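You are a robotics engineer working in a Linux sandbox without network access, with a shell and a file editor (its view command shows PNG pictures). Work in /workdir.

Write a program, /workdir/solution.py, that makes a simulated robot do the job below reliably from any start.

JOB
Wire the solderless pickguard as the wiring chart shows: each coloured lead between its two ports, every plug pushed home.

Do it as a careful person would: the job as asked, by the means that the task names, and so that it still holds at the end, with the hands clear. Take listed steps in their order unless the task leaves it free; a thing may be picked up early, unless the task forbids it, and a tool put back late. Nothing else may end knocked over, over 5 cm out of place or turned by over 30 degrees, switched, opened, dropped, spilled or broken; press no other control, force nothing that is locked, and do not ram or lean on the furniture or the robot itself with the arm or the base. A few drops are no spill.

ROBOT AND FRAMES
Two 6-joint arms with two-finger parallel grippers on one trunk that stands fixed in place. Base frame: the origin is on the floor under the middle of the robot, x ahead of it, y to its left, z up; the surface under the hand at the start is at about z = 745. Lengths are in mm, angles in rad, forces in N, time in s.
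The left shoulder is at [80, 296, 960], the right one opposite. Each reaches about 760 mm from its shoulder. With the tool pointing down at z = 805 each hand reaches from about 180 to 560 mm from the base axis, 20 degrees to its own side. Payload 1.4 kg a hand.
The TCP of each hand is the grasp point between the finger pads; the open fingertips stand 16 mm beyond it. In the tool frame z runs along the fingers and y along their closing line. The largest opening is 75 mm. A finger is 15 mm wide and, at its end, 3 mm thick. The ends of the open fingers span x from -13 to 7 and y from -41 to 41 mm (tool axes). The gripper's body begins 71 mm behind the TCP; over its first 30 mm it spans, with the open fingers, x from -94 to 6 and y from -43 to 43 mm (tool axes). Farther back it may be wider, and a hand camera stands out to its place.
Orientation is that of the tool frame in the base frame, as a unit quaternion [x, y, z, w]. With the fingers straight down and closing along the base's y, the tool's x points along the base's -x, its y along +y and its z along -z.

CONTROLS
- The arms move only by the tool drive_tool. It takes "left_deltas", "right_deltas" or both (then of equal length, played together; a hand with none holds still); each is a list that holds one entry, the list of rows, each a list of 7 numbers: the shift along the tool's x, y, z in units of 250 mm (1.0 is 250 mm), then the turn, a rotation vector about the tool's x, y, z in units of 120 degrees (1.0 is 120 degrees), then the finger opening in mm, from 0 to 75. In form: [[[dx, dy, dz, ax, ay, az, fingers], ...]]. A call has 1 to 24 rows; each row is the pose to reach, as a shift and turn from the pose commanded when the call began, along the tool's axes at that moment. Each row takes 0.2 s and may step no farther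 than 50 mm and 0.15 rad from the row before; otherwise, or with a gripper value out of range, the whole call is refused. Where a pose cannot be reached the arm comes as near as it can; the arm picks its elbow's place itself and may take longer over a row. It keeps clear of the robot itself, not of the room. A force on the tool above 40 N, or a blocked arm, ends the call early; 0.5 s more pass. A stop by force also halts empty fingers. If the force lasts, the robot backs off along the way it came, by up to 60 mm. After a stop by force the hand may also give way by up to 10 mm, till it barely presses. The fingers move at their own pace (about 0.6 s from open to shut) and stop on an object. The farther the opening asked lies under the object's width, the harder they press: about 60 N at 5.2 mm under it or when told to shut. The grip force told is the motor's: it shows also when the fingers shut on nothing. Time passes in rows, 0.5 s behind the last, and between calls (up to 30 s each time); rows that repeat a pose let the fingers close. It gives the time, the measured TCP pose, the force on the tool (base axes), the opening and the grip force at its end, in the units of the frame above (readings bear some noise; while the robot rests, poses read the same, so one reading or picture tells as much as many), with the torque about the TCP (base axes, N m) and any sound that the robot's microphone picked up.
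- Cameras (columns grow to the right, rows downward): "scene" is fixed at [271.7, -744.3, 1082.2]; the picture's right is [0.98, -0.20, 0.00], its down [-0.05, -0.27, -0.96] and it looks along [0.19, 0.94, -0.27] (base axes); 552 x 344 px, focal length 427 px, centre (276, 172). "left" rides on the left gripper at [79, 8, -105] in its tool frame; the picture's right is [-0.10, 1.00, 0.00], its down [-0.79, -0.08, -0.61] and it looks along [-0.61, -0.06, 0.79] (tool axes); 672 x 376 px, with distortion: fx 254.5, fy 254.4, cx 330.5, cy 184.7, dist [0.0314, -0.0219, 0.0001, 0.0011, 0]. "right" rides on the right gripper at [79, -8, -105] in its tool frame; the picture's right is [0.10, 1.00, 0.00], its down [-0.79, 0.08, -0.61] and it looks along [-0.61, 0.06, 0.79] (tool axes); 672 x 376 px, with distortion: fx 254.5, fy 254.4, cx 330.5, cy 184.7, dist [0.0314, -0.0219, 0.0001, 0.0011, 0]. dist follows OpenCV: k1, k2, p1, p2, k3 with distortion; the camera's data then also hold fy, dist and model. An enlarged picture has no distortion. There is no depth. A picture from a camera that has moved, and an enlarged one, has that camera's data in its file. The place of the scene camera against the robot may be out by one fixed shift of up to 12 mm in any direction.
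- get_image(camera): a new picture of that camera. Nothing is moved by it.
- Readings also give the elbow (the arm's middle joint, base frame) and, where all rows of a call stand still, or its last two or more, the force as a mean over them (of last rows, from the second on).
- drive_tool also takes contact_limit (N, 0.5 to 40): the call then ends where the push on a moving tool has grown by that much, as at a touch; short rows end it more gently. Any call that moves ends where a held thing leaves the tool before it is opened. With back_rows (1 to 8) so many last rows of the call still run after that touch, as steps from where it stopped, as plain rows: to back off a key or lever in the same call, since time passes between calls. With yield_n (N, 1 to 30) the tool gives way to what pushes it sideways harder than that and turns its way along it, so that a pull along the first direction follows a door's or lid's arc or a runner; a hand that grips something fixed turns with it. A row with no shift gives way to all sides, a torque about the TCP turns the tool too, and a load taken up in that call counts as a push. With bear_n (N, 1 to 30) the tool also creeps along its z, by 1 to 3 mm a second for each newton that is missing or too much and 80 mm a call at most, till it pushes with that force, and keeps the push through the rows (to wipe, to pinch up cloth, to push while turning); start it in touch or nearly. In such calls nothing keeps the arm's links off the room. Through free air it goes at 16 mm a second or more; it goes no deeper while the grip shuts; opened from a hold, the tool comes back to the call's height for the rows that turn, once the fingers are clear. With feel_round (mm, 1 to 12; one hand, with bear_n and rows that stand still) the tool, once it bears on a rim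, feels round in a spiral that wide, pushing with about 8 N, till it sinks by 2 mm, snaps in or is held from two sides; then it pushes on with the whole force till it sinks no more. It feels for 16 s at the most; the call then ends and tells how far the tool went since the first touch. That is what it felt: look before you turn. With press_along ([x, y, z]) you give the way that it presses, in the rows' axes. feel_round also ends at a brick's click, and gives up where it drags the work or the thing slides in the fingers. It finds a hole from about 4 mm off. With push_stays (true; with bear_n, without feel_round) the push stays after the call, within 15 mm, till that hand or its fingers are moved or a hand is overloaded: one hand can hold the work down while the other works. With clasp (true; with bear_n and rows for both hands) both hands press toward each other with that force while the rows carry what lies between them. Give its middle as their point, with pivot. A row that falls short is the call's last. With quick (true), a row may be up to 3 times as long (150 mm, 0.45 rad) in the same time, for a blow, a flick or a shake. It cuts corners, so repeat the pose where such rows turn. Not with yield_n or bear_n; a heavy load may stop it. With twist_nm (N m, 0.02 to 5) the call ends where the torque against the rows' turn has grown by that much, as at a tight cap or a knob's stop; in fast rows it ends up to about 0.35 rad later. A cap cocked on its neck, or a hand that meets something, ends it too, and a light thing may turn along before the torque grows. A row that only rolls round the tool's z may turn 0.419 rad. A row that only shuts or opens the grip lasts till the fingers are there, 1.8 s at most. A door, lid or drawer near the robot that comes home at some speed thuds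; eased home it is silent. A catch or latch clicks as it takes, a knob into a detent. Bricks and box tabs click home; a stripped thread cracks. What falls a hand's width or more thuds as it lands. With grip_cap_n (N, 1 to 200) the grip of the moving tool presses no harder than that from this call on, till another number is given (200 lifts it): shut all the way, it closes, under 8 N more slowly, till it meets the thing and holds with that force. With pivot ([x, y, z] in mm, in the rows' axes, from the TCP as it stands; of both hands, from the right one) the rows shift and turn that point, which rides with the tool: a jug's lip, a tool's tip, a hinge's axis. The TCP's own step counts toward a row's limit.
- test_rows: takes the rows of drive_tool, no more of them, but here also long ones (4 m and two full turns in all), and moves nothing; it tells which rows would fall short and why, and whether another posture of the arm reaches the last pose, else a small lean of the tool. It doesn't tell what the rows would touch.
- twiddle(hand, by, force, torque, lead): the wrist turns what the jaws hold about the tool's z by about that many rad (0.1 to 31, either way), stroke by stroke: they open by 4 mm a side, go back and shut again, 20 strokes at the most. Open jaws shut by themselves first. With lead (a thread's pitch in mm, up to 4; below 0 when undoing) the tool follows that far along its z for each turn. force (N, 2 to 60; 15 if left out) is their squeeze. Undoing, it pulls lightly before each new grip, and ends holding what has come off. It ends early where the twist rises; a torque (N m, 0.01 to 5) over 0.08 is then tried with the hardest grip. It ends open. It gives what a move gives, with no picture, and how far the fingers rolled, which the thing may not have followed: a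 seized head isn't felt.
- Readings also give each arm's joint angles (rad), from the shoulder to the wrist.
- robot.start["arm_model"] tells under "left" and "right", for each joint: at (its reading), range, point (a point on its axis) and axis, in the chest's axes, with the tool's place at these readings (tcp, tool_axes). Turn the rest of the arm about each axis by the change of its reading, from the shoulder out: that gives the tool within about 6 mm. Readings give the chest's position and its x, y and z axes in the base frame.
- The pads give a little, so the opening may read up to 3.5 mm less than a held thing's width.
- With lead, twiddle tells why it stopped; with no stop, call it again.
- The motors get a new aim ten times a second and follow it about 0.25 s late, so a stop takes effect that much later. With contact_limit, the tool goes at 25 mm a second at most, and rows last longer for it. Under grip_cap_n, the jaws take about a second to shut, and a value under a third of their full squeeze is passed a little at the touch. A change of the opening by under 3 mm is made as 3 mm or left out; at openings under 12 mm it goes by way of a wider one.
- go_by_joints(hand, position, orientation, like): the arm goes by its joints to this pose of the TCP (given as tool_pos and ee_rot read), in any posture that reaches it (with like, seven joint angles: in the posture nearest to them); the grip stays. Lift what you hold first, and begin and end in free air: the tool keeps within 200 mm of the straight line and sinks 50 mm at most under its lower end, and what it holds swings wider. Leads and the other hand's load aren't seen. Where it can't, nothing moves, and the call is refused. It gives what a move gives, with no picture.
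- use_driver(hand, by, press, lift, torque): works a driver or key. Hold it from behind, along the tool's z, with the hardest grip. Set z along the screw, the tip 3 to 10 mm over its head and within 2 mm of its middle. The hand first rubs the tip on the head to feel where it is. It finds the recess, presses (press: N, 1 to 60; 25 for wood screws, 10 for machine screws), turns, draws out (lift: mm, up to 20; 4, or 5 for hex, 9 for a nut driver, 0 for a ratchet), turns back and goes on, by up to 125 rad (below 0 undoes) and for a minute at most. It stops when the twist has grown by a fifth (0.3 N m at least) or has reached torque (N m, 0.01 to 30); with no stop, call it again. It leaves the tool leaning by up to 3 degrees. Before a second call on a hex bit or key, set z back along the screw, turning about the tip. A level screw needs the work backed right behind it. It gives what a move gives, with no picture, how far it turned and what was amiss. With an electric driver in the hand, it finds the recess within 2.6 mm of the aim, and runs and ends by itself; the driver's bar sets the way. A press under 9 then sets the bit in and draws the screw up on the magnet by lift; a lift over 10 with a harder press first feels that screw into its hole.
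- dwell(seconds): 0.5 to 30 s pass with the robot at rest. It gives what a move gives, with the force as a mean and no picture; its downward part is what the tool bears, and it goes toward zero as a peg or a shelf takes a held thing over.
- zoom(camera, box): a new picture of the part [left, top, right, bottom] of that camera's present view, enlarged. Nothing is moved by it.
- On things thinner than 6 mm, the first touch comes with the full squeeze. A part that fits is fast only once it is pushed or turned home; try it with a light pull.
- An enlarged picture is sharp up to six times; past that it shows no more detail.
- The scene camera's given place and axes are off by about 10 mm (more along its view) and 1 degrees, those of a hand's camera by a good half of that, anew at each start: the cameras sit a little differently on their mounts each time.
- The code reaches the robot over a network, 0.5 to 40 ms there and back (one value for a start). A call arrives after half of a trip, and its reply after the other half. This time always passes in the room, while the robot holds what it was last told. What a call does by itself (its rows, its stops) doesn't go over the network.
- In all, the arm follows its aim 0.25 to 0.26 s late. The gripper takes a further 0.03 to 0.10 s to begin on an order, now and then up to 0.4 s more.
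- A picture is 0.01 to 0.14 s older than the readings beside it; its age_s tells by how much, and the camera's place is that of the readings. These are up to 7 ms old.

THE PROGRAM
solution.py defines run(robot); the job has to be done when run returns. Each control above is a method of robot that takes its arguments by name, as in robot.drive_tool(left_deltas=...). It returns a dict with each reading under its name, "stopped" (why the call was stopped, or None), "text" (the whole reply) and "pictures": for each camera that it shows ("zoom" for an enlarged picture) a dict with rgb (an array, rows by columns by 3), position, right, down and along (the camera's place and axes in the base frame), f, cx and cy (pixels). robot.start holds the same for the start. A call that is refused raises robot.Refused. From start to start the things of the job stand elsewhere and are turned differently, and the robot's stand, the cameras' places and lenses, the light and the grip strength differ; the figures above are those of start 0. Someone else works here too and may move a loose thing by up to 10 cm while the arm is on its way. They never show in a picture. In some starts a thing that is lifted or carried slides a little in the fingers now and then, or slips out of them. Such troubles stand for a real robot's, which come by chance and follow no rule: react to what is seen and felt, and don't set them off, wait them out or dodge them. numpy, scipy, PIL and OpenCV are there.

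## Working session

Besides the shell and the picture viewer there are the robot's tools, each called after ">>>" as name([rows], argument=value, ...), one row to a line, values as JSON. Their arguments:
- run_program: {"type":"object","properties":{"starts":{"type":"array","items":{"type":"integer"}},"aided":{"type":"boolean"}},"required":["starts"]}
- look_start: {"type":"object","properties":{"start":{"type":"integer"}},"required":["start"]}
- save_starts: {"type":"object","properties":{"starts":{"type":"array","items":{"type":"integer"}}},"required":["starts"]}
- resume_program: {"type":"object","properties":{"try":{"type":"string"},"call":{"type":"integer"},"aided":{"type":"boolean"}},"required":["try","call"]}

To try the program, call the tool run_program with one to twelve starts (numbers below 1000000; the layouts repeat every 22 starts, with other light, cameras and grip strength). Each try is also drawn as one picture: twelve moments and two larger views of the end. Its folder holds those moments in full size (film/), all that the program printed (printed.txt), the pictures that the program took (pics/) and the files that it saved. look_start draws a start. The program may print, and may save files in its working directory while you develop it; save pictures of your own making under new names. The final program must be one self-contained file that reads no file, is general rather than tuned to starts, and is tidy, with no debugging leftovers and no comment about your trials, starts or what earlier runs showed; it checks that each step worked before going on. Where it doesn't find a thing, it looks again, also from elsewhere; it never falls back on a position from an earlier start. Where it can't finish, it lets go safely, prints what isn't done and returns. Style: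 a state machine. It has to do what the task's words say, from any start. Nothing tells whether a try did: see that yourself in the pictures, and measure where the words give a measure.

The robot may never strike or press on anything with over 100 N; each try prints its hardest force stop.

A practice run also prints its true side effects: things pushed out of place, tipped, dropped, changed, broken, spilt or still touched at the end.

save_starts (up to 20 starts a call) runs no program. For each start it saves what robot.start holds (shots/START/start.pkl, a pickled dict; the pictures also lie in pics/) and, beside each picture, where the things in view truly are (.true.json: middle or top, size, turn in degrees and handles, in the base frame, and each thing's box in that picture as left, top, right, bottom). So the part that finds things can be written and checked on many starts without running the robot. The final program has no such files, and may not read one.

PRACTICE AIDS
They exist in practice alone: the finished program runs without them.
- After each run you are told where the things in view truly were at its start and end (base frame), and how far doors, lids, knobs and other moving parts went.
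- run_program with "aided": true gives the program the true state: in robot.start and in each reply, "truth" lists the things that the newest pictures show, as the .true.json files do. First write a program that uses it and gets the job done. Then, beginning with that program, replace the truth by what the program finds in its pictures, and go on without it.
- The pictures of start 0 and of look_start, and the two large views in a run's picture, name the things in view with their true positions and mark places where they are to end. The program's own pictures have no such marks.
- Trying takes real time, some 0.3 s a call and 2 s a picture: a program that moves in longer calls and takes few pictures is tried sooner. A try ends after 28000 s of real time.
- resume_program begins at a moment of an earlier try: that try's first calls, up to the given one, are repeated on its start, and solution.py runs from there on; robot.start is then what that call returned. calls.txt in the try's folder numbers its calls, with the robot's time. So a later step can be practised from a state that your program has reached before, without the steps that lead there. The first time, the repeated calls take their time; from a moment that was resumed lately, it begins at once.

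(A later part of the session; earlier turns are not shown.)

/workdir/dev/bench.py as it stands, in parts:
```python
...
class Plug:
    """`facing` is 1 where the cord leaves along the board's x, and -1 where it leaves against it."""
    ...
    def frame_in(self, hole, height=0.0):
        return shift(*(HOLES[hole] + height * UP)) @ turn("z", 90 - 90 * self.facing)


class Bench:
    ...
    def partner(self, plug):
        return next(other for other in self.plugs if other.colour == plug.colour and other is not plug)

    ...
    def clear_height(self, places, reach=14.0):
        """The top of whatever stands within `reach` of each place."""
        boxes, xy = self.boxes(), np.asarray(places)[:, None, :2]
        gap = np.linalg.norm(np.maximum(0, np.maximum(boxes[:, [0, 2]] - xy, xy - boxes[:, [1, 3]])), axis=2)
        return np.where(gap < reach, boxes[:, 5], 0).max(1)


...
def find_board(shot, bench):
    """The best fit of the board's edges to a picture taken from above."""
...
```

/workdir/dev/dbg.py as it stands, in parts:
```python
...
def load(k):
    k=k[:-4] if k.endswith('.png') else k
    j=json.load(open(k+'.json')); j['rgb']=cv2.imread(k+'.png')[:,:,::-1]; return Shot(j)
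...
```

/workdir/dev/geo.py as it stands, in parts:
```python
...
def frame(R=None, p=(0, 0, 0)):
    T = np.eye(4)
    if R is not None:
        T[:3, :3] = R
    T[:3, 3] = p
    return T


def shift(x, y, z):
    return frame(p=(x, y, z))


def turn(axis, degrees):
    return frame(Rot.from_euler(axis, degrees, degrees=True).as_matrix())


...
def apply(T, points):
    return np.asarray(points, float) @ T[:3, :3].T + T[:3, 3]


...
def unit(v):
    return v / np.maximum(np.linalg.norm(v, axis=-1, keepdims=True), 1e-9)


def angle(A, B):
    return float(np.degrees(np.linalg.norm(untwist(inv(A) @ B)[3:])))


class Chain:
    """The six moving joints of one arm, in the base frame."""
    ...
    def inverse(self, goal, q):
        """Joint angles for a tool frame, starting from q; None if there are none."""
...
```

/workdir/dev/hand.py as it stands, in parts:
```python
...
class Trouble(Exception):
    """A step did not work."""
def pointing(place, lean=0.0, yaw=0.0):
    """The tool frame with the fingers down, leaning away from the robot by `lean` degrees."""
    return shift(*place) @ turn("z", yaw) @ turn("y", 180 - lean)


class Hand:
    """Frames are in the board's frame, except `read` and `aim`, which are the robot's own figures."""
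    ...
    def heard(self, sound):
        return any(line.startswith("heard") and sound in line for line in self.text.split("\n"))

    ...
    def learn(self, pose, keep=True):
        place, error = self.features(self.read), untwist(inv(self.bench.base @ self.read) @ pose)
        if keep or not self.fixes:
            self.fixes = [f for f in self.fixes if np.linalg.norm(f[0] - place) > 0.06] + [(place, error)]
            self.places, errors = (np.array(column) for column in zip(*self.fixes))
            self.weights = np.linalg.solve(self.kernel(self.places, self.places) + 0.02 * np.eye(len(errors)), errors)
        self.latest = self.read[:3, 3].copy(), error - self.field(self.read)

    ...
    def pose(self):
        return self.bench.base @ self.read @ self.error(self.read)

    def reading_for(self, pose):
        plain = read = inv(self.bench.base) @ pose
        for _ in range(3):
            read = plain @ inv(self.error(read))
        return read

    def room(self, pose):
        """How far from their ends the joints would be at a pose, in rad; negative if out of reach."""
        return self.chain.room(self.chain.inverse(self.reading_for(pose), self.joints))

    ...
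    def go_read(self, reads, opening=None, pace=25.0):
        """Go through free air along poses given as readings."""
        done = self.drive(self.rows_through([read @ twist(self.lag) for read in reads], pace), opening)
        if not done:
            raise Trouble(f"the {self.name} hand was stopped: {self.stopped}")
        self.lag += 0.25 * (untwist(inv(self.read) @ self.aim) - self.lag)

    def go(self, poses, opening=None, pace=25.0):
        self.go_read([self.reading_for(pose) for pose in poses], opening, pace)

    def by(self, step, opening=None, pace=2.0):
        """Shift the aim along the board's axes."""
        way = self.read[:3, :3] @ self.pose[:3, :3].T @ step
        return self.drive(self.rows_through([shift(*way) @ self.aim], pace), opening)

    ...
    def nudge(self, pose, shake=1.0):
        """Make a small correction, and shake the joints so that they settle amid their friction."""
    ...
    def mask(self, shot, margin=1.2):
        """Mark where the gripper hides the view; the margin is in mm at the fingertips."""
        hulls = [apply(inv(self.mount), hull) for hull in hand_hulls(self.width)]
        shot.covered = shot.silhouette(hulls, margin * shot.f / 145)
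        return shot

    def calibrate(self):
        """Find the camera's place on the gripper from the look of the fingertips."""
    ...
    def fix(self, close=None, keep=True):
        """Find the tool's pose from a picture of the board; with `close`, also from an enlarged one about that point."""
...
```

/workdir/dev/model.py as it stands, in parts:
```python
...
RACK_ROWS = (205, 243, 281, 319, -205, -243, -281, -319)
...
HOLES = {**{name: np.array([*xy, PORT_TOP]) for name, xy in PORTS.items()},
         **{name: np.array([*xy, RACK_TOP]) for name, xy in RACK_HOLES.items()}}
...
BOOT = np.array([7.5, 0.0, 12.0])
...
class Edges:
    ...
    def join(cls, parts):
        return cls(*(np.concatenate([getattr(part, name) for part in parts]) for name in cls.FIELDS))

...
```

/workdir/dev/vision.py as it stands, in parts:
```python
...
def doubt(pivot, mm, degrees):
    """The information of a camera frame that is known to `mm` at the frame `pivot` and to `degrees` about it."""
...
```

```bash
cd /workdir; cat > dev/skills.py <<'E'
from bench import *

# ---------------------------------------------------------------------------
# Moving one plug from hole to hole
# ---------------------------------------------------------------------------

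OPEN = 24.0
TRAVEL = 140.0
LEANS = (12, 18, 24, 30, 36)
PADS = np.array([0.5, 0.0, 10.5])
NOSE_VIEW = (2, 0, 20)


def grasp_pose(place, lean, height=0.0):
    """The tool frame that holds an upright plug standing at a place."""
    return pointing(place + (10.5 + height) * UP, lean) @ shift(*-PADS)


def tilt_of(plug_frame):
    return float(np.degrees(np.arccos(np.clip(plug_frame[2, 2], -1, 1))))


def holds_plug(hand):
    return 9.0 < hand.width < 12.2


def travel(hand, goal, opening=None):
    """Take the empty hand up, across and down to a pose."""
    start = hand.pose
    level = max(TRAVEL, goal[2, 3])
    above = [shift(0, 0, max(0, level - pose[2, 3])) @ pose for pose in (start, goal)]
    if np.linalg.norm(goal[:2, 3] - start[:2, 3]) > 8:
        hand.go(above, opening, pace=35)
        hand.fix()
    hand.go([goal], opening)


def sight_standing(hand, plug):
    """The frame of a plug in its hole, from the last enlarged picture; None if it is not there."""
    camera, fits = hand.pose @ hand.mount, []
    loose = plug.hole in RACK_HOLES
    for yaw in (0, -18, 18) if loose else (0,):
        prior = inv(plug.frame_in(plug.hole) @ turn("z", yaw)) @ camera
        information = doubt(inv(prior), (1.2, 1.2, 0.7) if loose else 0.5, (4, 4, 10) if loose else 2)
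        fits.append(Fit([hand.close], standing_plug, prior, information, (14, 10, 6, 4, 3, 2, 2)))
    best = max(fits, key=lambda fit: fit.good)
    hand.bench.note('standing', hand, fit=best, plug=plug, frame=camera @ inv(best.camera))  # DEV
    return camera @ inv(best.camera) if best.share > 0.3 else None


def sight_held(hand, grip, mm=0.5, degrees=3.0):
    """Fit the held plug's frame in the tool's frame to the last enlarged picture."""
    prior = inv(grip) @ hand.mount
    information = doubt(inv(prior) @ shift(0, 0, 10), (mm, 0.3, mm), (0.5, degrees, 0.5))
    shot = hand.mask(hand.close, 0)
    fit = Fit([shot], held_plug, prior, information, (10, 7, 5, 3, 2, 2))
    hand.bench.note('held', hand, fit=fit, frame=hand.mount @ inv(fit.camera))  # DEV
    return hand.mount @ inv(fit.camera), fit.share


def squared(grip):
    """A plug's frame in the tool's frame as the flat pads leave it."""
    up = unit(grip[:3, 2] * (1, 0, 1))
    side = np.array([0, np.sign(grip[1, 1]), 0])
    return frame(np.c_[np.cross(side, up), side, up], grip[:3, 3] * (1, 0, 1))


def pick(hand, plug, lean):
    """Grip a plug and draw it out of its hole. Returns its frame in the tool's frame."""
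    place = HOLES[plug.hole]
    travel(hand, grasp_pose(place, lean, 34), OPEN)
    hand.fix()
    hand.go([grasp_pose(place, lean, 18)])
    hand.fix(apply(inv(hand.pose), place + 9 * UP))
    standing = sight_standing(hand, plug)
    if standing is None:
        raise Trouble(f"no {plug.colour} plug stands in {plug.hole}")
    goal = grasp_pose(standing[:3, 3], lean)
    hand.go([goal], pace=6)
    for _ in range(5):
        hand.fix()
        if np.abs(goal[:3, 3] - hand.pose[:3, 3]).max() < 1.0:
            break
        hand.nudge(goal)
    hand.grip(0)
    if not holds_plug(hand):
        raise Trouble(f"the fingers did not close on the {plug.colour} plug")
    hand.fix(NOSE_VIEW, keep=False)
    grip = squared(inv(hand.pose) @ frame(plug.frame_in(plug.hole)[:3, :3], standing[:3, 3]))
    for rise in (17, 6, 6) if plug.hole in PORTS else (11,):
        hand.by(rise * UP, pace=3)
        if hand.heard("pop"):
            break
    plug.hole = None
    hand.fix(NOSE_VIEW)
    return sight_held(hand, grip)[0]


def carry_path(bench, start, goal):
    """Places for a held plug on its way, with its nose clear of all that stands there."""
    n = int(np.linalg.norm((goal - start)[:2]) / 8) + 2
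    places = np.linspace(start, goal, n)
    need = bench.clear_height(places) + NOSE + 8
    apart = np.linalg.norm(places[:, None, :2] - places[:, :2], axis=2)
    places[:, 2] = np.maximum(places[:, 2], (need - 1.0 * apart).max(1))
    return [*places, goal]


def carry(hand, plug, grip, hole):
    goal = plug.frame_in(hole, NOSE + 8)
    path = carry_path(hand.bench, (hand.pose @ grip)[:3, 3], goal[:3, 3])
    hand.go([frame(goal[:3, :3], place) @ inv(grip) for place in path], pace=12)
    hand.fix()


def line_up(hand, plug, grip, hole):
    """Bring the nose just over the hole."""
    for attempt in range(10):
        hand.nudge(plug.frame_in(hole, NOSE + 2.2) @ inv(grip))
        hand.fix(NOSE_VIEW)
        grip = sight_held(hand, grip, mm=0.15)[0]
        miss = apply(hand.pose @ grip, -NOSE * UP) - HOLES[hole]
        hand.bench.note('line', hand, miss=miss, tilt=tilt_of(hand.pose @ grip))  # DEV
        if np.abs(miss[:2]).max() < 0.45 + 0.04 * attempt and 0.2 < miss[2] < 3.6:
            break
    return grip, miss[2]


def insert(hand, plug, grip, hole):
    """Put the held plug into a hole, and push it home if that is a port."""
    for _ in range(6):
        grip, gap = line_up(hand, plug, grip, hole)
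        before, depth = hand.force[2], gap + (15 if hole in PORTS else NOSE + 2.5)
        hand.by(-depth * UP, pace=1.5)
        while hole in PORTS and not hand.heard("snap") and hand.force[2] - before < 21 and depth < 30:
            hand.by(-3 * UP, pace=1.5)
            depth += 3
        snapped = hand.heard("snap")
        hand.bench.note('push', hand, depth=depth - gap, force=hand.force[2] - before, snapped=snapped)  # DEV
        if hole in PORTS:
            hand.by((depth - gap - NOSE - 1) * UP, pace=4)
        hand.fix(NOSE_VIEW, keep=False)
        out = (hand.pose @ grip)[2, 3] - HOLES[hole][2]
        hand.bench.note('sunk', hand, out=out, off=(hand.pose @ grip)[:3, 3] - HOLES[hole])  # DEV
        if snapped or (hole in RACK_HOLES and out < 2.5):
            plug.hole = hole
            return
        hand.go([plug.frame_in(hole, NOSE + 5) @ inv(grip)], pace=4)
    raise Trouble(f"the {plug.colour} plug does not go into {hole}")


def release(hand):
    hand.grip(OPEN)
    hand.by(24 * UP, pace=8)


def best_reach(hands, holes, current=None):
    """The hand and the lean that reach all the holes with room to spare."""
    options = []
    for hand in hands:
        for lean in LEANS:
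            poses = [grasp_pose(HOLES[hole], lean, height) for hole in holes for height in (0, TRAVEL - 20 - HOLES[hole][2])]
            if all(hand.room(shift(12, 0, 0) @ pose) > 0.15 for pose in poses):
                far = max(np.linalg.norm(hand.reading_for(pose)[:2, 3] - hand.chain.points[0, :2]) for pose in poses)
                options.append((lean + far / 10 - 8 * (hand is current), hand, lean))
                break
    if not options:
        raise Trouble(f"neither hand reaches {' and '.join(holes)}")
    return min(options, key=lambda option: option[0])[1:]


def rest(hand):
    """Take a hand up and out of the other's way."""
    up = hand.read.copy()
    up[2, 3] = max(up[2, 3], 900)
    hand.go_read([up, pointing((280, 400 * hand.side, 970), 5)], pace=40)
E
cat > dev/devlog.py <<'E'
"""development logging"""
from skills import *
import pickle,time
np.set_printoptions(precision=2,suppress=True,linewidth=220)
class Spy:
    def __init__(s,robot): s.r=robot; s.start=robot.start; s.Refused=robot.Refused; s.n=0; s.z=-1; s.last=robot.start
    def __getattr__(s,k):
        f=getattr(s.r,k)
        def g(**kw):
            r=f(**kw); s.n+=1; s.last=r
            if k=='zoom': s.z+=1; r['pictures']['zoom']['index']=s.z
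            return r
        return g
class Log:
    def __init__(s,spy): s.spy=spy; s.ev=[]; s.f=open('notes.txt','w')
    def say(s,*a): print(f"{s.spy.n} t{s.spy.last['t']}",*a,file=s.f,flush=True)
    def __call__(s,kind,hand=None,**k):
        e=dict(kind=kind,n=s.spy.n); fit=k.pop('fit',None); plug=k.pop('plug',None)
        if hand is not None: e.update(hand=hand.name,mount=hand.mount,width=hand.width,read=hand.read)
        if fit is not None: e.update(camera=fit.camera,share=fit.share,count=fit.count,pics=[t.shot.picture.get('index') for t in getattr(fit,'traces',[])],plugs=[(p.colour,p.facing,p.hole) for p in hand.bench.plugs])
        if plug is not None: e['plug']=(plug.colour,plug.facing,plug.hole)
        h=hand.name[0] if hand else ''
        if kind=='drive':
            ex=[l for l in hand.text.split('\n') if not l.startswith(('left_','right_','chest','t:','left joints','right joints'))]
            if ex or hand.stopped: s.say(h,'drive',ex,hand.stopped,'F',hand.force,'w',hand.width)
            return
        e.update(k); s.ev.append(e)
        if kind=='fix':
            T=fit.camera@inv(hand.mount); P=k['prior']@inv(hand.mount)
            s.say(h,'  fix',T[:3,3],'jump',T[:3,3]-P[:3,3],'%.1f deg share %.2f'%(angle(T,P),fit.share),fit.count,e['pics'],'w',hand.width)
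        elif 'frame' in k:
            F=k['frame']; s.say(h,'   ',kind,e.get('plug',''),F[:3,3],'up',np.degrees(F[:3,2][:2]),'yaw %.0f'%np.degrees(np.arctan2(F[1,0],F[0,0])),'share %.2f'%fit.share,fit.count,e['pics'])
        elif fit is not None: s.say(h,kind,fit.camera[:3,3],'share %.2f'%fit.share,fit.count,e['pics'])
        else: s.say(h,'    ',kind,*[f'{a}={np.round(b,2) if isinstance(b,(float,np.ndarray)) else b}' for a,b in k.items()])
    def save(s): pickle.dump(s.ev,open('log.pkl','wb'))
def setup(robot):
    robot=Spy(robot); bench=Bench(); log=bench.note=Log(robot)
    hands=[Hand(robot,n,bench) for n in ('left','right')]
    for c,y in zip('yellow blue white red orange black green purple'.split(),RACK_ROWS):
        bench.plugs+=[Plug(c,1,f'rack -80 {y:+d}'),Plug(c,-1,f'rack +80 {y:+d}')]
    fits=[]
    for h in hands: h.go_read([pointing((300,h.side*400,975),5)],pace=40)
    for h in hands:
        h.go_read([pointing((320,h.side*110,975),5)],pace=40); h.calibrate(); sh=h.mask(h.shot(),3); f=find_board(sh,bench); log('board',h,fit=f); fits.append(f)
    B=[h.read@h.mount@inv(f.camera) for h,f in zip(hands,fits)]
    mid=np.mean([b[:3,3] for b in B],0); yaw=np.mean([np.degrees(np.arctan2(b[1,0],b[0,0])) for b in B])
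    bench.base=inv(shift(*mid)@turn('z',yaw))
    for h,f in zip(hands,fits): h.learn(f.camera@inv(h.mount))
    for h in hands: rest(h)
    return robot,bench,hands,log
def overview(hand,y=0,x=-20,z=150):
    travel(hand,pointing((x,y,z),0),75); hand.fix(); s=hand.shot((20,0,90),2); hand.bench.note.say('OVERVIEW',s.picture['index'])
def scene(robot,bench,p,zoom=3):
    c=robot.start['pictures']['scene']
    d=apply(inv(bench.base),p)-c['position'];u=c['cx']+c['f']*d@c['right']/(d@c['along']);v=c['cy']+c['f']*d@c['down']/(d@c['along']);w,h=276/zoom,172/zoom
    u=np.clip(u,w,552-w);v=np.clip(v,h,344-h)
    r=robot.zoom(camera='scene',box=[int(u-w),int(v-h),int(u+w),int(v+h)]); bench.note.say('SCENE',r['pictures']['zoom']['index']); return r
E
cat > solution.py <<'E'
import sys; sys.path.insert(0,'/workdir/dev')
from devlog import *
R=lambda x,y:f'rack {x:+d} {y:+d}'
MOVES=[('orange',-1,'TREBLE OUT'),('orange',1,'BASS'),('black',1,R(-80,-205)),('black',-1,'JACK 9V'),('black',1,'BATTERY'),
 ('yellow',-1,'SELECTOR N'),('yellow',1,'MIDDLE'),('yellow',-1,'SELECTOR M')]
def run(robot):
    robot,bench,hands,log=setup(robot); cur=None
    try:
        for c,f,hole in MOVES:
            p=next(p for p in bench.plugs if (p.colour,p.facing)==(c,f))
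            h,lean=best_reach(hands,[p.hole,hole],cur)
            log.say('=== MOVE',c,f,p.hole,'->',hole,h.name,lean)
            if cur and h is not cur: rest(cur)
            cur=h
            g=pick(h,p,lean); carry(h,p,g,hole); insert(h,p,g,hole); release(h)
            overview(h,HOLES[hole][1])
    finally: log.save()
E
```

```text
(no output)
```

>>> run_program(starts=[0])

```text
start 0: the program crashed; ended at 6 s after 4 calls; force stops 0; side effects: none; picture: runs/011_start0/film.png
truly, at the start (base frame, mm): white lead middle [420.0, 326.0, 759.0]; white plug middle [340.0, 326.0, 758.0], turned 0.0 degrees; white plug middle [500.0, 326.0, 758.0], turned 180.0 degrees; yellow lead middle [420.0, 250.0, 759.0]; yellow plug middle [340.0, 250.0, 758.0], turned 0.0 degrees; yellow plug middle [500.0, 250.0, 758.0], turned 180.0 degrees; red lead middle [420.0, 364.0, 759.0]; red plug middle [340.0, 364.0, 758.0], turned 0.0 degrees; red plug middle [500.0, 364.0, 758.0], turned 180.0 degrees; blue lead middle [420.0, 288.0, 759.0]; blue plug middle [340.0, 288.0, 758.0], turned 0.0 degrees; blue plug middle [500.0, 288.0, 758.0], turned 180.0 degrees; green lead middle [420.0, -236.0, 759.0]; green plug middle [340.0, -236.0, 758.0], turned 0.0 degrees; green plug middle [500.0, -236.0, 758.0], turned 180.0 degrees; orange lead middle [420.0, -160.0, 759.0]
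truly, at the end (base frame, mm): white lead middle [420.0, 326.0, 759.0]; white plug middle [340.0, 326.0, 758.0], turned 0.0 degrees; white plug middle [500.0, 326.0, 758.0], turned 180.0 degrees; yellow lead middle [420.0, 250.0, 759.0]; yellow plug middle [340.0, 250.0, 758.0], turned 0.0 degrees; yellow plug middle [500.0, 250.0, 758.0], turned 180.0 degrees; red lead middle [420.0, 364.0, 759.0]; red plug middle [340.0, 364.0, 758.0], turned 0.0 degrees; red plug middle [500.0, 364.0, 758.0], turned 180.0 degrees; blue lead middle [420.0, 288.0, 759.0]; blue plug middle [340.0, 288.0, 758.0], turned 0.0 degrees; blue plug middle [500.0, 288.0, 758.0], turned 180.0 degrees; green lead middle [420.0, -236.0, 759.0]; green plug middle [340.0, -236.0, 758.0], turned 0.0 degrees; green plug middle [500.0, -236.0, 758.0], turned 180.0 degrees; orange lead middle [420.0, -160.0, 759.0]
Traceback (most recent call last):
  File "solution.py", line 7, in run
    robot,bench,hands,log=setup(robot); cur=None
                          ~~~~~^^^^^^^
  File "/workdir/dev/devlog.py", line 44, in setup
    h.go_read([pointing((320,h.side*110,975),5)],pace=40); h.calibrate(); sh=h.mask(h.shot(),3); f=find_board(sh,bench); log('board',h,fit=f); fits.append(f)
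                                                           ~~~~~~~~~~~^^
  File "/workdir/dev/hand.py", line 166, in calibrate
    self.bench.note('calibrate', self, fit=best)  # DEV
    ~~~~~~~~~~~~~~~^^^^^^^^^^^^^^^^^^^^^^^^^^^^^
  File "/workdir/dev/devlog.py", line 33, in __call__
    elif fit is not None: s.say(h,kind,fit.camera[:3,3],'share %.2f'%fit.share,fit.count,e['pics'])
                          ~~~~~^^^^^^^^^^^^^^^^^^^^^^^^^^^^^^^^^^^^^^^^^^^^^^^^^^^^^^^^^^^^^^^^^^^^
  File "/workdir/dev/devlog.py", line 16, in say
    def say(s,*a): print(f"{s.spy.n} t{s.spy.last['t']}",*a,file=s.f,flush=True)
                                       ~~~~~~~~~~^^^^^
KeyError: 't'
```

```bash
cd /workdir; cut -c1-190 runs/011_start0/notes.txt | head -120; tail -5 runs/011_start0/printed.txt
```

```text
                          ~~~~~^^^^^^^^^^^^^^^^^^^^^^^^^^^^^^^^^^^^^^^^^^^^^^^^^^^^^^^^^^^^^^^^^^^^
  File "/workdir/dev/devlog.py", line 16, in say
    def say(s,*a): print(f"{s.spy.n} t{s.spy.last['t']}",*a,file=s.f,flush=True)
                                       ~~~~~~~~~~^^^^^
KeyError: 't'
```

```bash
cd /workdir; sed -i "s/r=f(\*\*kw); s.n+=1; s.last=r/r=f(**kw); s.n+=1; s.last=r if 't' in r else s.last/" dev/devlog.py
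cat > tmp/pl.py <<'E'
import sys,heapq; sys.path.insert(0,'/workdir/dev')
from model import *
def need(pa,fa,pb,fb,r):
    a=pa+BOOT*(fa,1,1); b=pb+BOOT*(fb,1,1); dx=(b[0]-a[0])*fa; rho=np.hypot(*(b-a)[1:]); h1=0. if fb!=fa else np.pi
    best=1e9
    for s0 in(1,-1):
        for s1 in (1,-1):
            c0=np.array([0,s0*r]); c1=np.array([dx,rho])+s1*r*np.array([-np.sin(h1),np.cos(h1)]); d=c1-c0; D=np.linalg.norm(d); k=(s0-s1)*r
            if D<=abs(k): continue
            L=np.sqrt(D*D-k*k); th=np.arctan2(d[1],d[0])+np.arctan2(k,L)
            best=min(best,L+r*((s0*th+1e-6)%(2*np.pi)+(s1*(h1-th)+1e-6)%(2*np.pi)))
    return best
CH=dict(white=('NECK','SELECTOR N'),yellow=('MIDDLE','SELECTOR M'),red=('BRIDGE','SELECTOR B'),blue=('SELECTOR OUT','VOLUME IN'),green=('VOLUME TONE','TREBLE IN'),orange=('TREBLE OUT','BASS'),purple=('VOLUME OUT','JACK SIG'),black=('BATTERY','JACK 9V'))
def plan(start,goal,taken,r):
    q=[(0,start,[])];seen=set();out={}
    while q:
        c,s,p=heapq.heappop(q)
        if s in seen: continue
        seen.add(s)
        if set(s)==set(goal): out[s]=p
        for i,f in enumerate((1,-1)):
            for h in HOLES:
                if h in taken or h in s: continue
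                n=max(need(HOLES[h]+(0,0,z),f,HOLES[s[1-i]],-f,r) for z in (0,13))
                if n<148.5:
                    t=(h,s[1]) if i==0 else (s[0],h); heapq.heappush(q,(c+1+n/1000,t,p+[f"{'ab'[i]}>{h}({n:.0f})"]))
    return out
if __name__=='__main__':
  rows=dict(zip('yellow blue white red orange black green purple'.split(),RACK_ROWS))
  for r in (6,10):
    print('r',r); pos={c:(f'rack -80 {y:+d}',f'rack +80 {y:+d}') for c,y in rows.items()}
    for c in 'orange black green purple yellow blue red white'.split():
        o=plan(pos[c],CH[c],{h for k,v in pos.items() if k!=c for h in v},r)
        for s,p in o.items(): print('  ',c,len(p),' '.join(p))
        pos[c]=CH[c]
E
python3 tmp/pl.py
```

```text
r 6
   orange 2 b>TREBLE OUT(118) a>BASS(35)
   orange 2 b>BASS(119) a>TREBLE OUT(98)
   black 2 a>JACK 9V(134) b>BATTERY(34)
   black 2 a>BATTERY(143) b>JACK 9V(96)
   green 4 b>rack -80 -243(59) a>rack -80 -205(59) b>TREBLE IN(143) a>VOLUME TONE(65)
   green 5 b>rack -80 -243(59) a>rack -80 -205(59) b>JACK SIG(145) a>TREBLE IN(70) b>VOLUME TONE(60)
   purple 4 b>rack -80 -281(59) a>rack -80 -205(89) b>JACK SIG(145) a>VOLUME OUT(65)
   purple 4 a>rack +80 -281(59) b>rack +80 -205(89) a>JACK SIG(125) b>VOLUME OUT(103)
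   yellow 3 b>SELECTOR N(128) a>SELECTOR M(54) b>MIDDLE(60)
   yellow 3 a>NECK(139) b>SELECTOR M(110) a>MIDDLE(112)
   blue 4 b>rack -80 +205(59) a>SELECTOR N(148) b>SELECTOR OUT(97) a>VOLUME IN(74)
   blue 4 b>rack -80 +205(59) a>SELECTOR N(148) b>VOLUME IN(131) a>SELECTOR OUT(50)
   red 4 b>rack -80 +205(125) a>SELECTOR N(148) b>SELECTOR B(72) a>BRIDGE(123)
   red 4 b>rack -80 +205(125) a>SELECTOR N(148) b>BRIDGE(136) a>SELECTOR B(84)
   white 3 b>rack -80 +205(89) a>SELECTOR N(148) b>NECK(45)
   white 4 b>rack -80 +243(59) a>rack -80 +205(59) b>SELECTOR N(128) a>NECK(110)
r 10
   orange 2 b>TREBLE OUT(123) a>BASS(36)
   orange 2 b>BASS(129) a>TREBLE OUT(125)
   black 2 a>JACK 9V(137) b>BATTERY(34)
   black 2 a>BATTERY(148) b>JACK 9V(123)
   green 4 b>rack -80 -243(78) a>rack -80 -205(78) b>TREBLE IN(148) a>VOLUME TONE(82)
   green 5 b>rack -80 -243(78) a>rack -80 -205(78) b>JACK SIG(146) a>TREBLE IN(70) b>VOLUME TONE(75)
   purple 4 b>rack -80 -243(99) a>rack -80 -205(78) b>JACK SIG(146) a>VOLUME OUT(68)
   purple 4 a>rack +80 -243(99) b>rack +80 -205(78) a>JACK SIG(128) b>VOLUME OUT(122)
   yellow 3 a>NECK(142) b>MIDDLE(86) a>SELECTOR M(61)
   yellow 3 b>SELECTOR N(132) a>MIDDLE(140) b>SELECTOR M(135)
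   red 5 b>rack -80 +243(99) a>rack -80 +205(78) b>SELECTOR N(132) a>SELECTOR B(84) b>BRIDGE(86)
   red 5 a>rack +80 +243(99) b>rack +80 +205(78) a>NECK(142) b>SELECTOR B(135) a>BRIDGE(141)
   white 4 b>rack -80 +243(78) a>rack -80 +205(78) b>SELECTOR N(132) a>NECK(137)
```

```bash
cd /workdir; python3 - <<'E'
s=open('solution.py').read()
i=s.index('MOVES=');j=s.index('def run')
s=s[:i]+'''N,M,B,OUT='SELECTOR N','SELECTOR M','SELECTOR B','SELECTOR OUT'
a,b=1,-1
PLAN=dict(orange=[(b,'TREBLE OUT'),(a,'BASS')],black=[(a,'JACK 9V'),(b,'BATTERY')],
 green=[(b,R(-80,-243)),(a,R(-80,-205)),(b,'TREBLE IN'),(a,'VOLUME TONE')],
 purple=[(a,R(80,-243)),(b,R(80,-205)),(a,'JACK SIG'),(b,'VOLUME OUT')],
 yellow=[(b,N),(a,M),(b,'MIDDLE')],blue=[(b,R(-80,205)),(a,N),(b,OUT),(a,'VOLUME IN')],
 red=[(b,R(-80,243)),(a,R(-80,205)),(b,N),(a,B),(b,'BRIDGE')],white=[(b,R(-80,243)),(a,R(-80,205)),(b,N),(a,'NECK')])
MOVES=[(c,f,h) for c,l in PLAN.items() for f,h in l]
'''+s[j:]
open('solution.py','w').write(s)
E
```

```text
(no output)
```

>>> run_program(starts=[0])

```text
start 0: the program crashed; ended at 71 s after 72 calls; force stops 0; side effects: none; picture: runs/012_start0/film.png
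truly, at the start (base frame, mm): white lead middle [420.0, 326.0, 759.0]; white plug middle [340.0, 326.0, 758.0], turned 0.0 degrees; white plug middle [500.0, 326.0, 758.0], turned 180.0 degrees; yellow lead middle [420.0, 250.0, 759.0]; yellow plug middle [340.0, 250.0, 758.0], turned 0.0 degrees; yellow plug middle [500.0, 250.0, 758.0], turned 180.0 degrees; red lead middle [420.0, 364.0, 759.0]; red plug middle [340.0, 364.0, 758.0], turned 0.0 degrees; red plug middle [500.0, 364.0, 758.0], turned 180.0 degrees; blue lead middle [420.0, 288.0, 759.0]; blue plug middle [340.0, 288.0, 758.0], turned 0.0 degrees; blue plug middle [500.0, 288.0, 758.0], turned 180.0 degrees; green lead middle [420.0, -236.0, 759.0]; green plug middle [340.0, -236.0, 758.0], turned 0.0 degrees; green plug middle [500.0, -236.0, 758.0], turned 180.0 degrees; orange lead middle [420.0, -160.0, 759.0]
truly, at the end (base frame, mm): white lead middle [420.0, 326.0, 759.0]; white plug middle [340.0, 326.0, 758.0], turned 0.0 degrees; white plug middle [500.0, 326.0, 758.0], turned 180.0 degrees; yellow lead middle [420.0, 250.0, 759.0]; yellow plug middle [340.0, 250.0, 758.0], turned 0.0 degrees; yellow plug middle [500.0, 250.0, 758.0], turned 180.0 degrees; red lead middle [420.0, 364.0, 759.0]; red plug middle [340.0, 364.0, 758.0], turned 0.0 degrees; blue lead middle [420.0, 288.0, 759.0]; blue plug middle [340.0, 288.0, 758.0], turned 0.0 degrees; blue plug middle [500.0, 288.0, 758.0], turned 180.0 degrees; green lead middle [420.0, -236.0, 759.0]; green plug middle [340.0, -236.0, 758.0], turned 0.0 degrees; green plug middle [500.0, -236.0, 758.0], turned 180.0 degrees; orange lead middle [308.0, -106.0, 787.0]; orange plug middle [298.0, -164.0, 747.0], turned 118.0 degrees
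Traceback (most recent call last):
  File "solution.py", line 21, in run
    g=pick(h,p,lean); carry(h,p,g,hole); insert(h,p,g,hole); release(h)
  File "/workdir/dev/skills.py", line 77, in pick
    raise Trouble(f"no {plug.colour} plug stands in {plug.hole}")
hand.Trouble: no orange plug stands in rack -80 -205
```

```bash
cd /workdir; cut -c1-190 runs/012_start0/notes.txt | head -90; tail -3 runs/012_start0/printed.txt
```

```text
4 t5.9 l calibrate [  75.97    8.66 -109.81] share 0.91 96 [0]
5 t5.9 l board [-181.81   71.1   340.27] share 0.91 2004 [1]
7 t8.4 r calibrate [ 79.08  -9.   -97.97] share 0.70 96 [2]
8 t8.4 r board [-189.48 -162.14  326.81] share 0.86 2054 [3]
10 t13.8 === MOVE orange -1 rack +80 -205 -> TREBLE OUT right 12
12 t16.6 r   fix [  77.98 -208.99  141.79] jump [-0.06 -3.14  2.03] 0.3 deg share 0.94 589 [4] w 24.0
14 t17.9 r   fix [  80.49 -207.43   71.69] jump [ 0.34 -1.57 -0.15] 0.2 deg share 0.83 498 [5] w 24.0
17 t18.8 r   fix [  79.17 -205.89   53.83] jump [0.21 0.63 0.11] 0.2 deg share 0.77 509 [6, 7] w 24.0
17 t18.8 r     standing ('orange', -1, 'rack +80 -205') [  78.85 -205.2    15.4 ] up [-0.24 -0.17] yaw -179 share 0.84 179 [7]
19 t20.2 r   fix [  76.15 -205.44   35.9 ] jump [-0.21 -0.15 -0.05] 0.3 deg share 0.80 411 [8] w 24.0
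21 t22.9 r   fix [  76.17 -203.76   34.63] jump [-0.47  0.8  -0.65] 0.2 deg share 0.80 410 [9] w 24.0
23 t25.6 r   fix [  76.09 -204.79   35.2 ] jump [-0.16  0.47  0.38] 0.2 deg share 0.81 412 [10] w 24.0
25 t28.3 r   fix [  77.57 -205.18   35.99] jump [ 0.09  0.1  -0.52] 0.1 deg share 0.79 411 [11] w 24.0
28 t29.8 r   fix [  77.49 -205.22   36.01] jump [ 0.01  0.06 -0.18] 0.1 deg share 0.77 432 [12, 13] w 10.9
31 t31.4 r   fix [  77.61 -205.29   44.09] jump [-0.49  0.63 -0.22] 0.1 deg share 0.76 504 [14, 15] w 10.9
31 t31.4 r     held  [ 3.2  -0.   20.06] up [-11.37  -0.21] yaw -0 share 0.66 122 [15]
33 t36.8 r   fix [ -57.6  -111.64   91.2 ] jump [ 2.12 -1.69  0.41] 0.2 deg share 0.86 1550 [16] w 10.9
36 t39.7 r   fix [ -56.16 -107.52   87.53] jump [-0.38  1.07  0.01] 0.1 deg share 0.82 1647 [17, 18] w 10.9
36 t39.7 r     held  [ 3.24 -0.04 20.  ] up [-11.45  -0.49] yaw -0 share 0.67 120 [18]
36 t39.7 r      line miss=[1.67 1.44 3.19] tilt=0.39
39 t42.5 r   fix [ -56.72 -108.13   87.33] jump [ 0.34 -0.43  0.33] 0.2 deg share 0.82 1650 [19, 20] w 10.9
39 t42.5 r     held  [ 3.23 -0.04 19.95] up [-11.29  -0.63] yaw -1 share 0.60 121 [20]
39 t42.5 r      line miss=[1.18 0.7  3.05] tilt=0.36
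42 t45.3 r   fix [ -57.6  -108.58   87.93] jump [-0.25  0.33  0.26] 0.1 deg share 0.82 1662 [21, 22] w 10.9
42 t45.3 r     held  [ 3.26 -0.05 19.91] up [-11.3   -0.67] yaw -1 share 0.60 121 [22]
42 t45.3 r      line miss=[0.25 0.11 3.67] tilt=0.27
45 t48.1 r   fix [ -57.02 -108.28   86.43] jump [-0.38  0.39 -0.4 ] 0.2 deg share 0.82 1637 [23, 24] w 10.9
45 t48.1 r     held  [ 3.27 -0.17 19.89] up [-11.26  -0.46] yaw -1 share 0.60 115 [24]
45 t48.1 r      line miss=[0.61 0.35 2.19] tilt=0.15
48 t51.0 r   fix [ -57.16 -107.98   87.48] jump [0.34 0.31 0.37] 0.1 deg share 0.83 1644 [25, 26] w 10.9
48 t51.0 r     held  [ 3.44 -0.11 19.81] up [-12.15  -0.36] yaw -1 share 0.65 119 [26]
48 t51.0 r      line miss=[0.15 0.76 3.28] tilt=1.1
51 t53.8 r   fix [ -58.95 -109.03   85.97] jump [ 0.14 -0.53 -0.13] 0.1 deg share 0.83 1644 [27, 28] w 10.9
51 t53.8 r     held  [ 3.58 -0.15 19.73] up [-12.79  -0.36] yaw -1 share 0.63 115 [28]
51 t53.8 r      line miss=[-1.45 -0.32  1.83] tilt=0.87
54 t56.6 r   fix [ -57.74 -108.49   86.84] jump [ 0.2  -0.16  0.26] 0.1 deg share 0.82 1643 [29, 30] w 10.9
54 t56.6 r     held  [ 3.59 -0.13 19.7 ] up [-12.74  -0.25] yaw -1 share 0.64 118 [30]
54 t56.6 r      line miss=[0.17 0.19 2.73] tilt=0.2
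55 t59.9 r drive ['heard: snap'] None F [-1.9 -1.3 18.8] w 10.9
55 t59.9 r      push depth=15.0 force=18.9 snapped=True
58 t60.8 r   fix [ -59.2  -108.84   78.24] jump [-0.18  0.23  0.17] 0.1 deg share 0.81 1582 [31, 32] w 10.9
58 t60.8 r      sunk out=1.14 off=[-1.35 -0.12  1.14]
62 t65.8 r   fix [ -18.98 -110.02  149.13] jump [ 0.52 -0.03 -1.8 ] 0.2 deg share 0.90 1679 [33] w 74.9
64 t66.8 r   fix [ -19.79 -109.39  150.81] jump [-0.36  0.52 -0.28] 0.2 deg share 0.89 1705 [34] w 74.9
65 t66.8 OVERVIEW 35
65 t66.8 === MOVE orange 1 rack -80 -205 -> BASS right 12
67 t68.5 r   fix [ -82.79 -203.24  138.51] jump [ 0.2   0.17 -0.26] 0.2 deg share 0.87 1604 [36] w 24.0
69 t69.8 r   fix [ -83.23 -205.13   69.65] jump [0.26 0.97 0.89] 0.1 deg share 0.85 1202 [37] w 24.0
72 t70.8 r   fix [ -80.97 -204.93   52.38] jump [-0.08 -0.17  0.03] 0.1 deg share 0.81 1061 [38, 39] w 24.0
72 t70.8 r     standing ('orange', 1, 'rack -80 -205') [ -79.08 -203.73   14.3 ] up [0.7 0.4] yaw -0 share 0.14 179 [39]
  File "/workdir/dev/skills.py", line 77, in pick
    raise Trouble(f"no {plug.colour} plug stands in {plug.hole}")
hand.Trouble: no orange plug stands in rack -80 -205
```

```bash
cd /workdir; cat > tmp/z.py <<'E'
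import sys,glob,cv2,numpy as np
# usage: z.py run cols scale idx...   (zoom ordinals)
run=glob.glob(f'/workdir/runs/{sys.argv[1]}*')[0]; cols=int(sys.argv[2]); sc=float(sys.argv[3])
fs=sorted(glob.glob(run+'/pics/*_zoom.png'),key=lambda f:int(f.split('/')[-1].split('_')[0]))
ims=[]
for i in sys.argv[4:]:
    im=cv2.imread(fs[int(i)]); im=cv2.resize(im,(int(672*sc),int(378*sc)),interpolation=cv2.INTER_AREA if sc<1 else cv2.INTER_CUBIC); cv2.putText(im,i,(5,18),0,.6,(0,255,255),2); ims.append(im)
while len(ims)%cols: ims.append(ims[0]*0)
cv2.imwrite('/workdir/tmp/m.png',np.vstack([np.hstack(ims[k:k+cols]) for k in range(0,len(ims),cols)]))
E
python3 tmp/z.py 012 3 0.9 12 14 16 31 33 36
```

```text
(no output)
```

View /workdir/tmp/m.png

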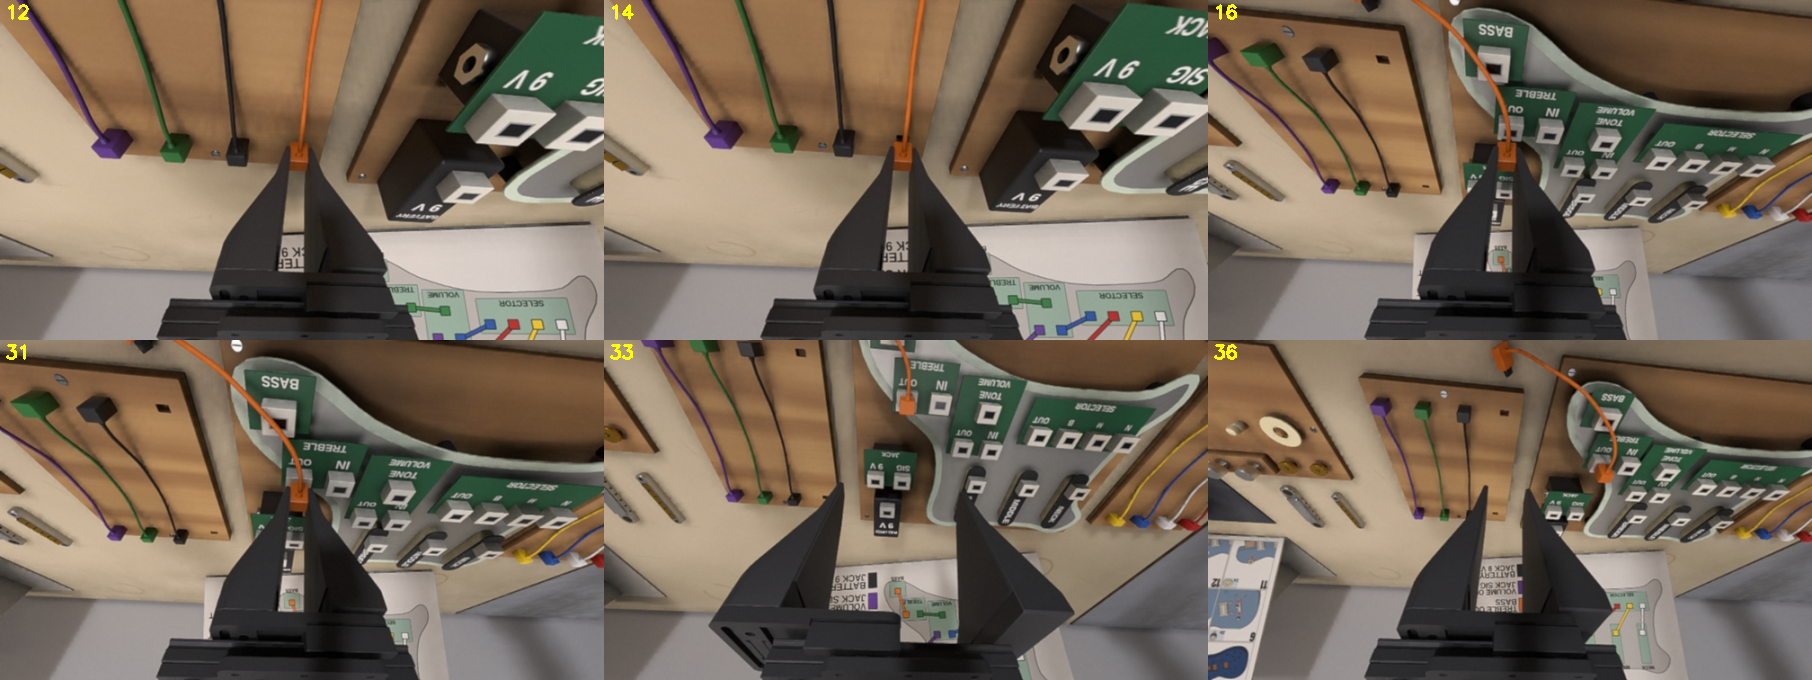

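```bash
cd /workdir; cat > tmp/ik.py <<'E'
import sys; sys.path.insert(0,'/workdir/dev')
from hand import *
import pickle
np.set_printoptions(precision=2,suppress=True,linewidth=220)
st=pickle.load(open('shots/0/start.pkl','rb'))
L=Chain(st['arm_model']['left'],st);R=Chain(st['arm_model']['right'],st)
def sol(C,T):
    for q0 in (C.at,np.array([0,.5,1.5,0,1.57,0]),np.array([0,0,2,-.5,1.57,0])):
        q=C.inverse(T,q0)
        if q is not None: return q
print('holder left')
for x in (330,380,430):
  for z in (1060,1090):
    for yaw in (-90,-110):
      out=[]
      for lean in (12,30,45):
        for side in (0,20):
          q=sol(L,shift(x,40,z)@turn('y',-side)@pointing((0,0,0),lean,yaw)); out.append('%d/%d:%.2f'%(lean,side,L.room(q)))
      print(x,z,yaw,*out)
print('catcher right')
for x in (330,380,430):
  for y in (-60,0):
    for yaw in (50,70,90,110):
      out=[]
      for lean in (60,75,90,105):
          q=sol(R,pointing((x,y,960),lean,yaw)); out.append('%d:%.2f'%(lean,R.room(q)))
      print(x,y,yaw,*out,q)
E
python3 tmp/ik.py
```

```text
holder left
330 1060 -90 12/0:-1.00 12/20:0.30 30/0:0.23 30/20:0.60 45/0:0.50 45/20:0.83
330 1060 -110 12/0:-1.00 12/20:0.24 30/0:0.01 30/20:0.40 45/0:0.12 45/20:0.49
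330 1090 -90 12/0:-1.00 12/20:0.16 30/0:0.09 30/20:0.48 45/0:0.37 45/20:0.72
330 1090 -110 12/0:-1.00 12/20:0.10 30/0:-1.00 30/20:0.27 45/0:-1.00 45/20:0.37
380 1060 -90 12/0:-1.00 12/20:0.28 30/0:0.13 30/20:0.57 45/0:0.41 45/20:0.80
380 1060 -110 12/0:-1.00 12/20:0.21 30/0:-1.00 30/20:0.34 45/0:-1.00 45/20:0.42
380 1090 -90 12/0:-1.00 12/20:0.12 30/0:-1.00 30/20:0.45 45/0:0.27 45/20:0.68
380 1090 -110 12/0:-1.00 12/20:0.05 30/0:-1.00 30/20:0.20 45/0:-1.00 45/20:0.29
430 1060 -90 12/0:-1.00 12/20:0.20 30/0:-1.00 30/20:0.52 45/0:0.28 45/20:0.75
430 1060 -110 12/0:-1.00 12/20:0.12 30/0:-1.00 30/20:0.25 45/0:-1.00 45/20:0.31
430 1090 -90 12/0:-1.00 12/20:-1.00 30/0:-1.00 30/20:0.38 45/0:0.10 45/20:0.62
430 1090 -110 12/0:-1.00 12/20:-1.00 30/0:-1.00 30/20:0.08 45/0:-1.00 45/20:0.16
catcher right
330 -60 50 60:0.57 75:0.31 90:0.11 105:-1.00 None
330 -60 70 60:0.67 75:0.42 90:0.23 105:-1.00 None
330 -60 90 60:0.62 75:0.38 90:0.23 105:-1.00 None
330 -60 110 60:0.49 75:0.23 90:-1.00 105:-1.00 None
330 0 50 60:0.70 75:0.44 90:0.24 105:-1.00 None
330 0 70 60:0.76 75:0.51 90:0.25 105:-1.00 None
330 0 90 60:0.73 75:0.53 90:0.31 105:-1.00 None
330 0 110 60:0.52 75:0.25 90:0.03 105:-1.00 None
380 -60 50 60:0.71 75:0.45 90:0.24 105:-1.00 None
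380 -60 70 60:0.83 75:0.59 90:0.27 105:-1.00 None
380 -60 90 60:0.59 75:0.34 90:0.19 105:-1.00 None
380 -60 110 60:0.35 75:0.16 90:-1.00 105:-1.00 None
380 0 50 60:0.83 75:0.58 90:0.27 105:-1.00 None
380 0 70 60:0.93 75:0.68 90:0.30 105:-1.00 None
380 0 90 60:0.68 75:0.47 90:0.36 105:-1.00 None
380 0 110 60:0.50 75:0.23 90:-1.00 105:-1.00 None
430 -60 50 60:0.87 75:0.62 90:0.29 105:-1.00 None
430 -60 70 60:0.82 75:0.66 90:0.34 105:-1.00 None
430 -60 90 60:0.57 75:0.32 90:0.16 105:-1.00 None
430 -60 110 60:0.16 75:-1.00 90:-1.00 105:-1.00 None
430 0 50 60:0.99 75:0.74 90:0.32 105:-1.00 None
430 0 70 60:0.94 75:0.81 90:0.37 105:-1.00 None
430 0 90 60:0.64 75:0.43 90:0.31 105:-1.00 None
430 0 110 60:0.36 75:0.23 90:-1.00 105:-1.00 None
```

```bash
cd /workdir; cat > solution.py <<'E'
import sys; sys.path.insert(0,'/workdir/dev')
from devlog import *
def tr(r,c): return [(t['name'],t['centre'],t.get('yaw'),t.get('tilt')) for t in r.get('truth',[]) if t['name']==c+' plug']
def run(robot):
    robot,bench,(L,R),log=setup(robot); c='blue'
    try:
        p=next(p for p in bench.plugs if (p.colour,p.facing)==(c,1)); q=bench.partner(p)
        g=pick(L,p,12); o=HOLES[q.hole]+(-7.5,0,12)
        at=lambda a,r: shift(*(o+r*np.array([-np.cos(np.radians(a)),0,np.sin(np.radians(a))])-BOOT))@inv(g)
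        for a,r in ((15,141),(30,138),(45,136),(60,134),(64,140),(66,150),(68,165),(70,185)):
            L.go([at(a,r)],pace=10); print(a,r,L.force,tr(scene(robot,bench,o+(-40,0,50),3),c))
        q.hole=None
        H=bench.base@shift(400,40,1085)@turn('y',-20)@pointing((0,0,0),30,-90)
        L.go([shift(0,0,50)@L.pose,H],pace=20)
        P1=apply(inv(bench.base)@L.pose@g,(0,0,0)); print('P1',P1)
        for k in range(5):
            print(tr(scene(robot,bench,L.pose[:3,3]-(0,0,80),2.5),c)); robot.dwell(seconds=0.7)
        L.shot(); L.shot((-40,0,130),3)
        for back in (90,60,30):
            C=bench.base@pointing((400,5,960),85,70)@shift(0,0,-back)
            R.go([C],40); R.shot(); s=R.shot((0,0,10+back),3); print(back,s.picture['index'],tr(scene(robot,bench,L.pose[:3,3]-(0,0,80),1.5),c))
    finally: log.save()
E
```

```text
(no output)
```

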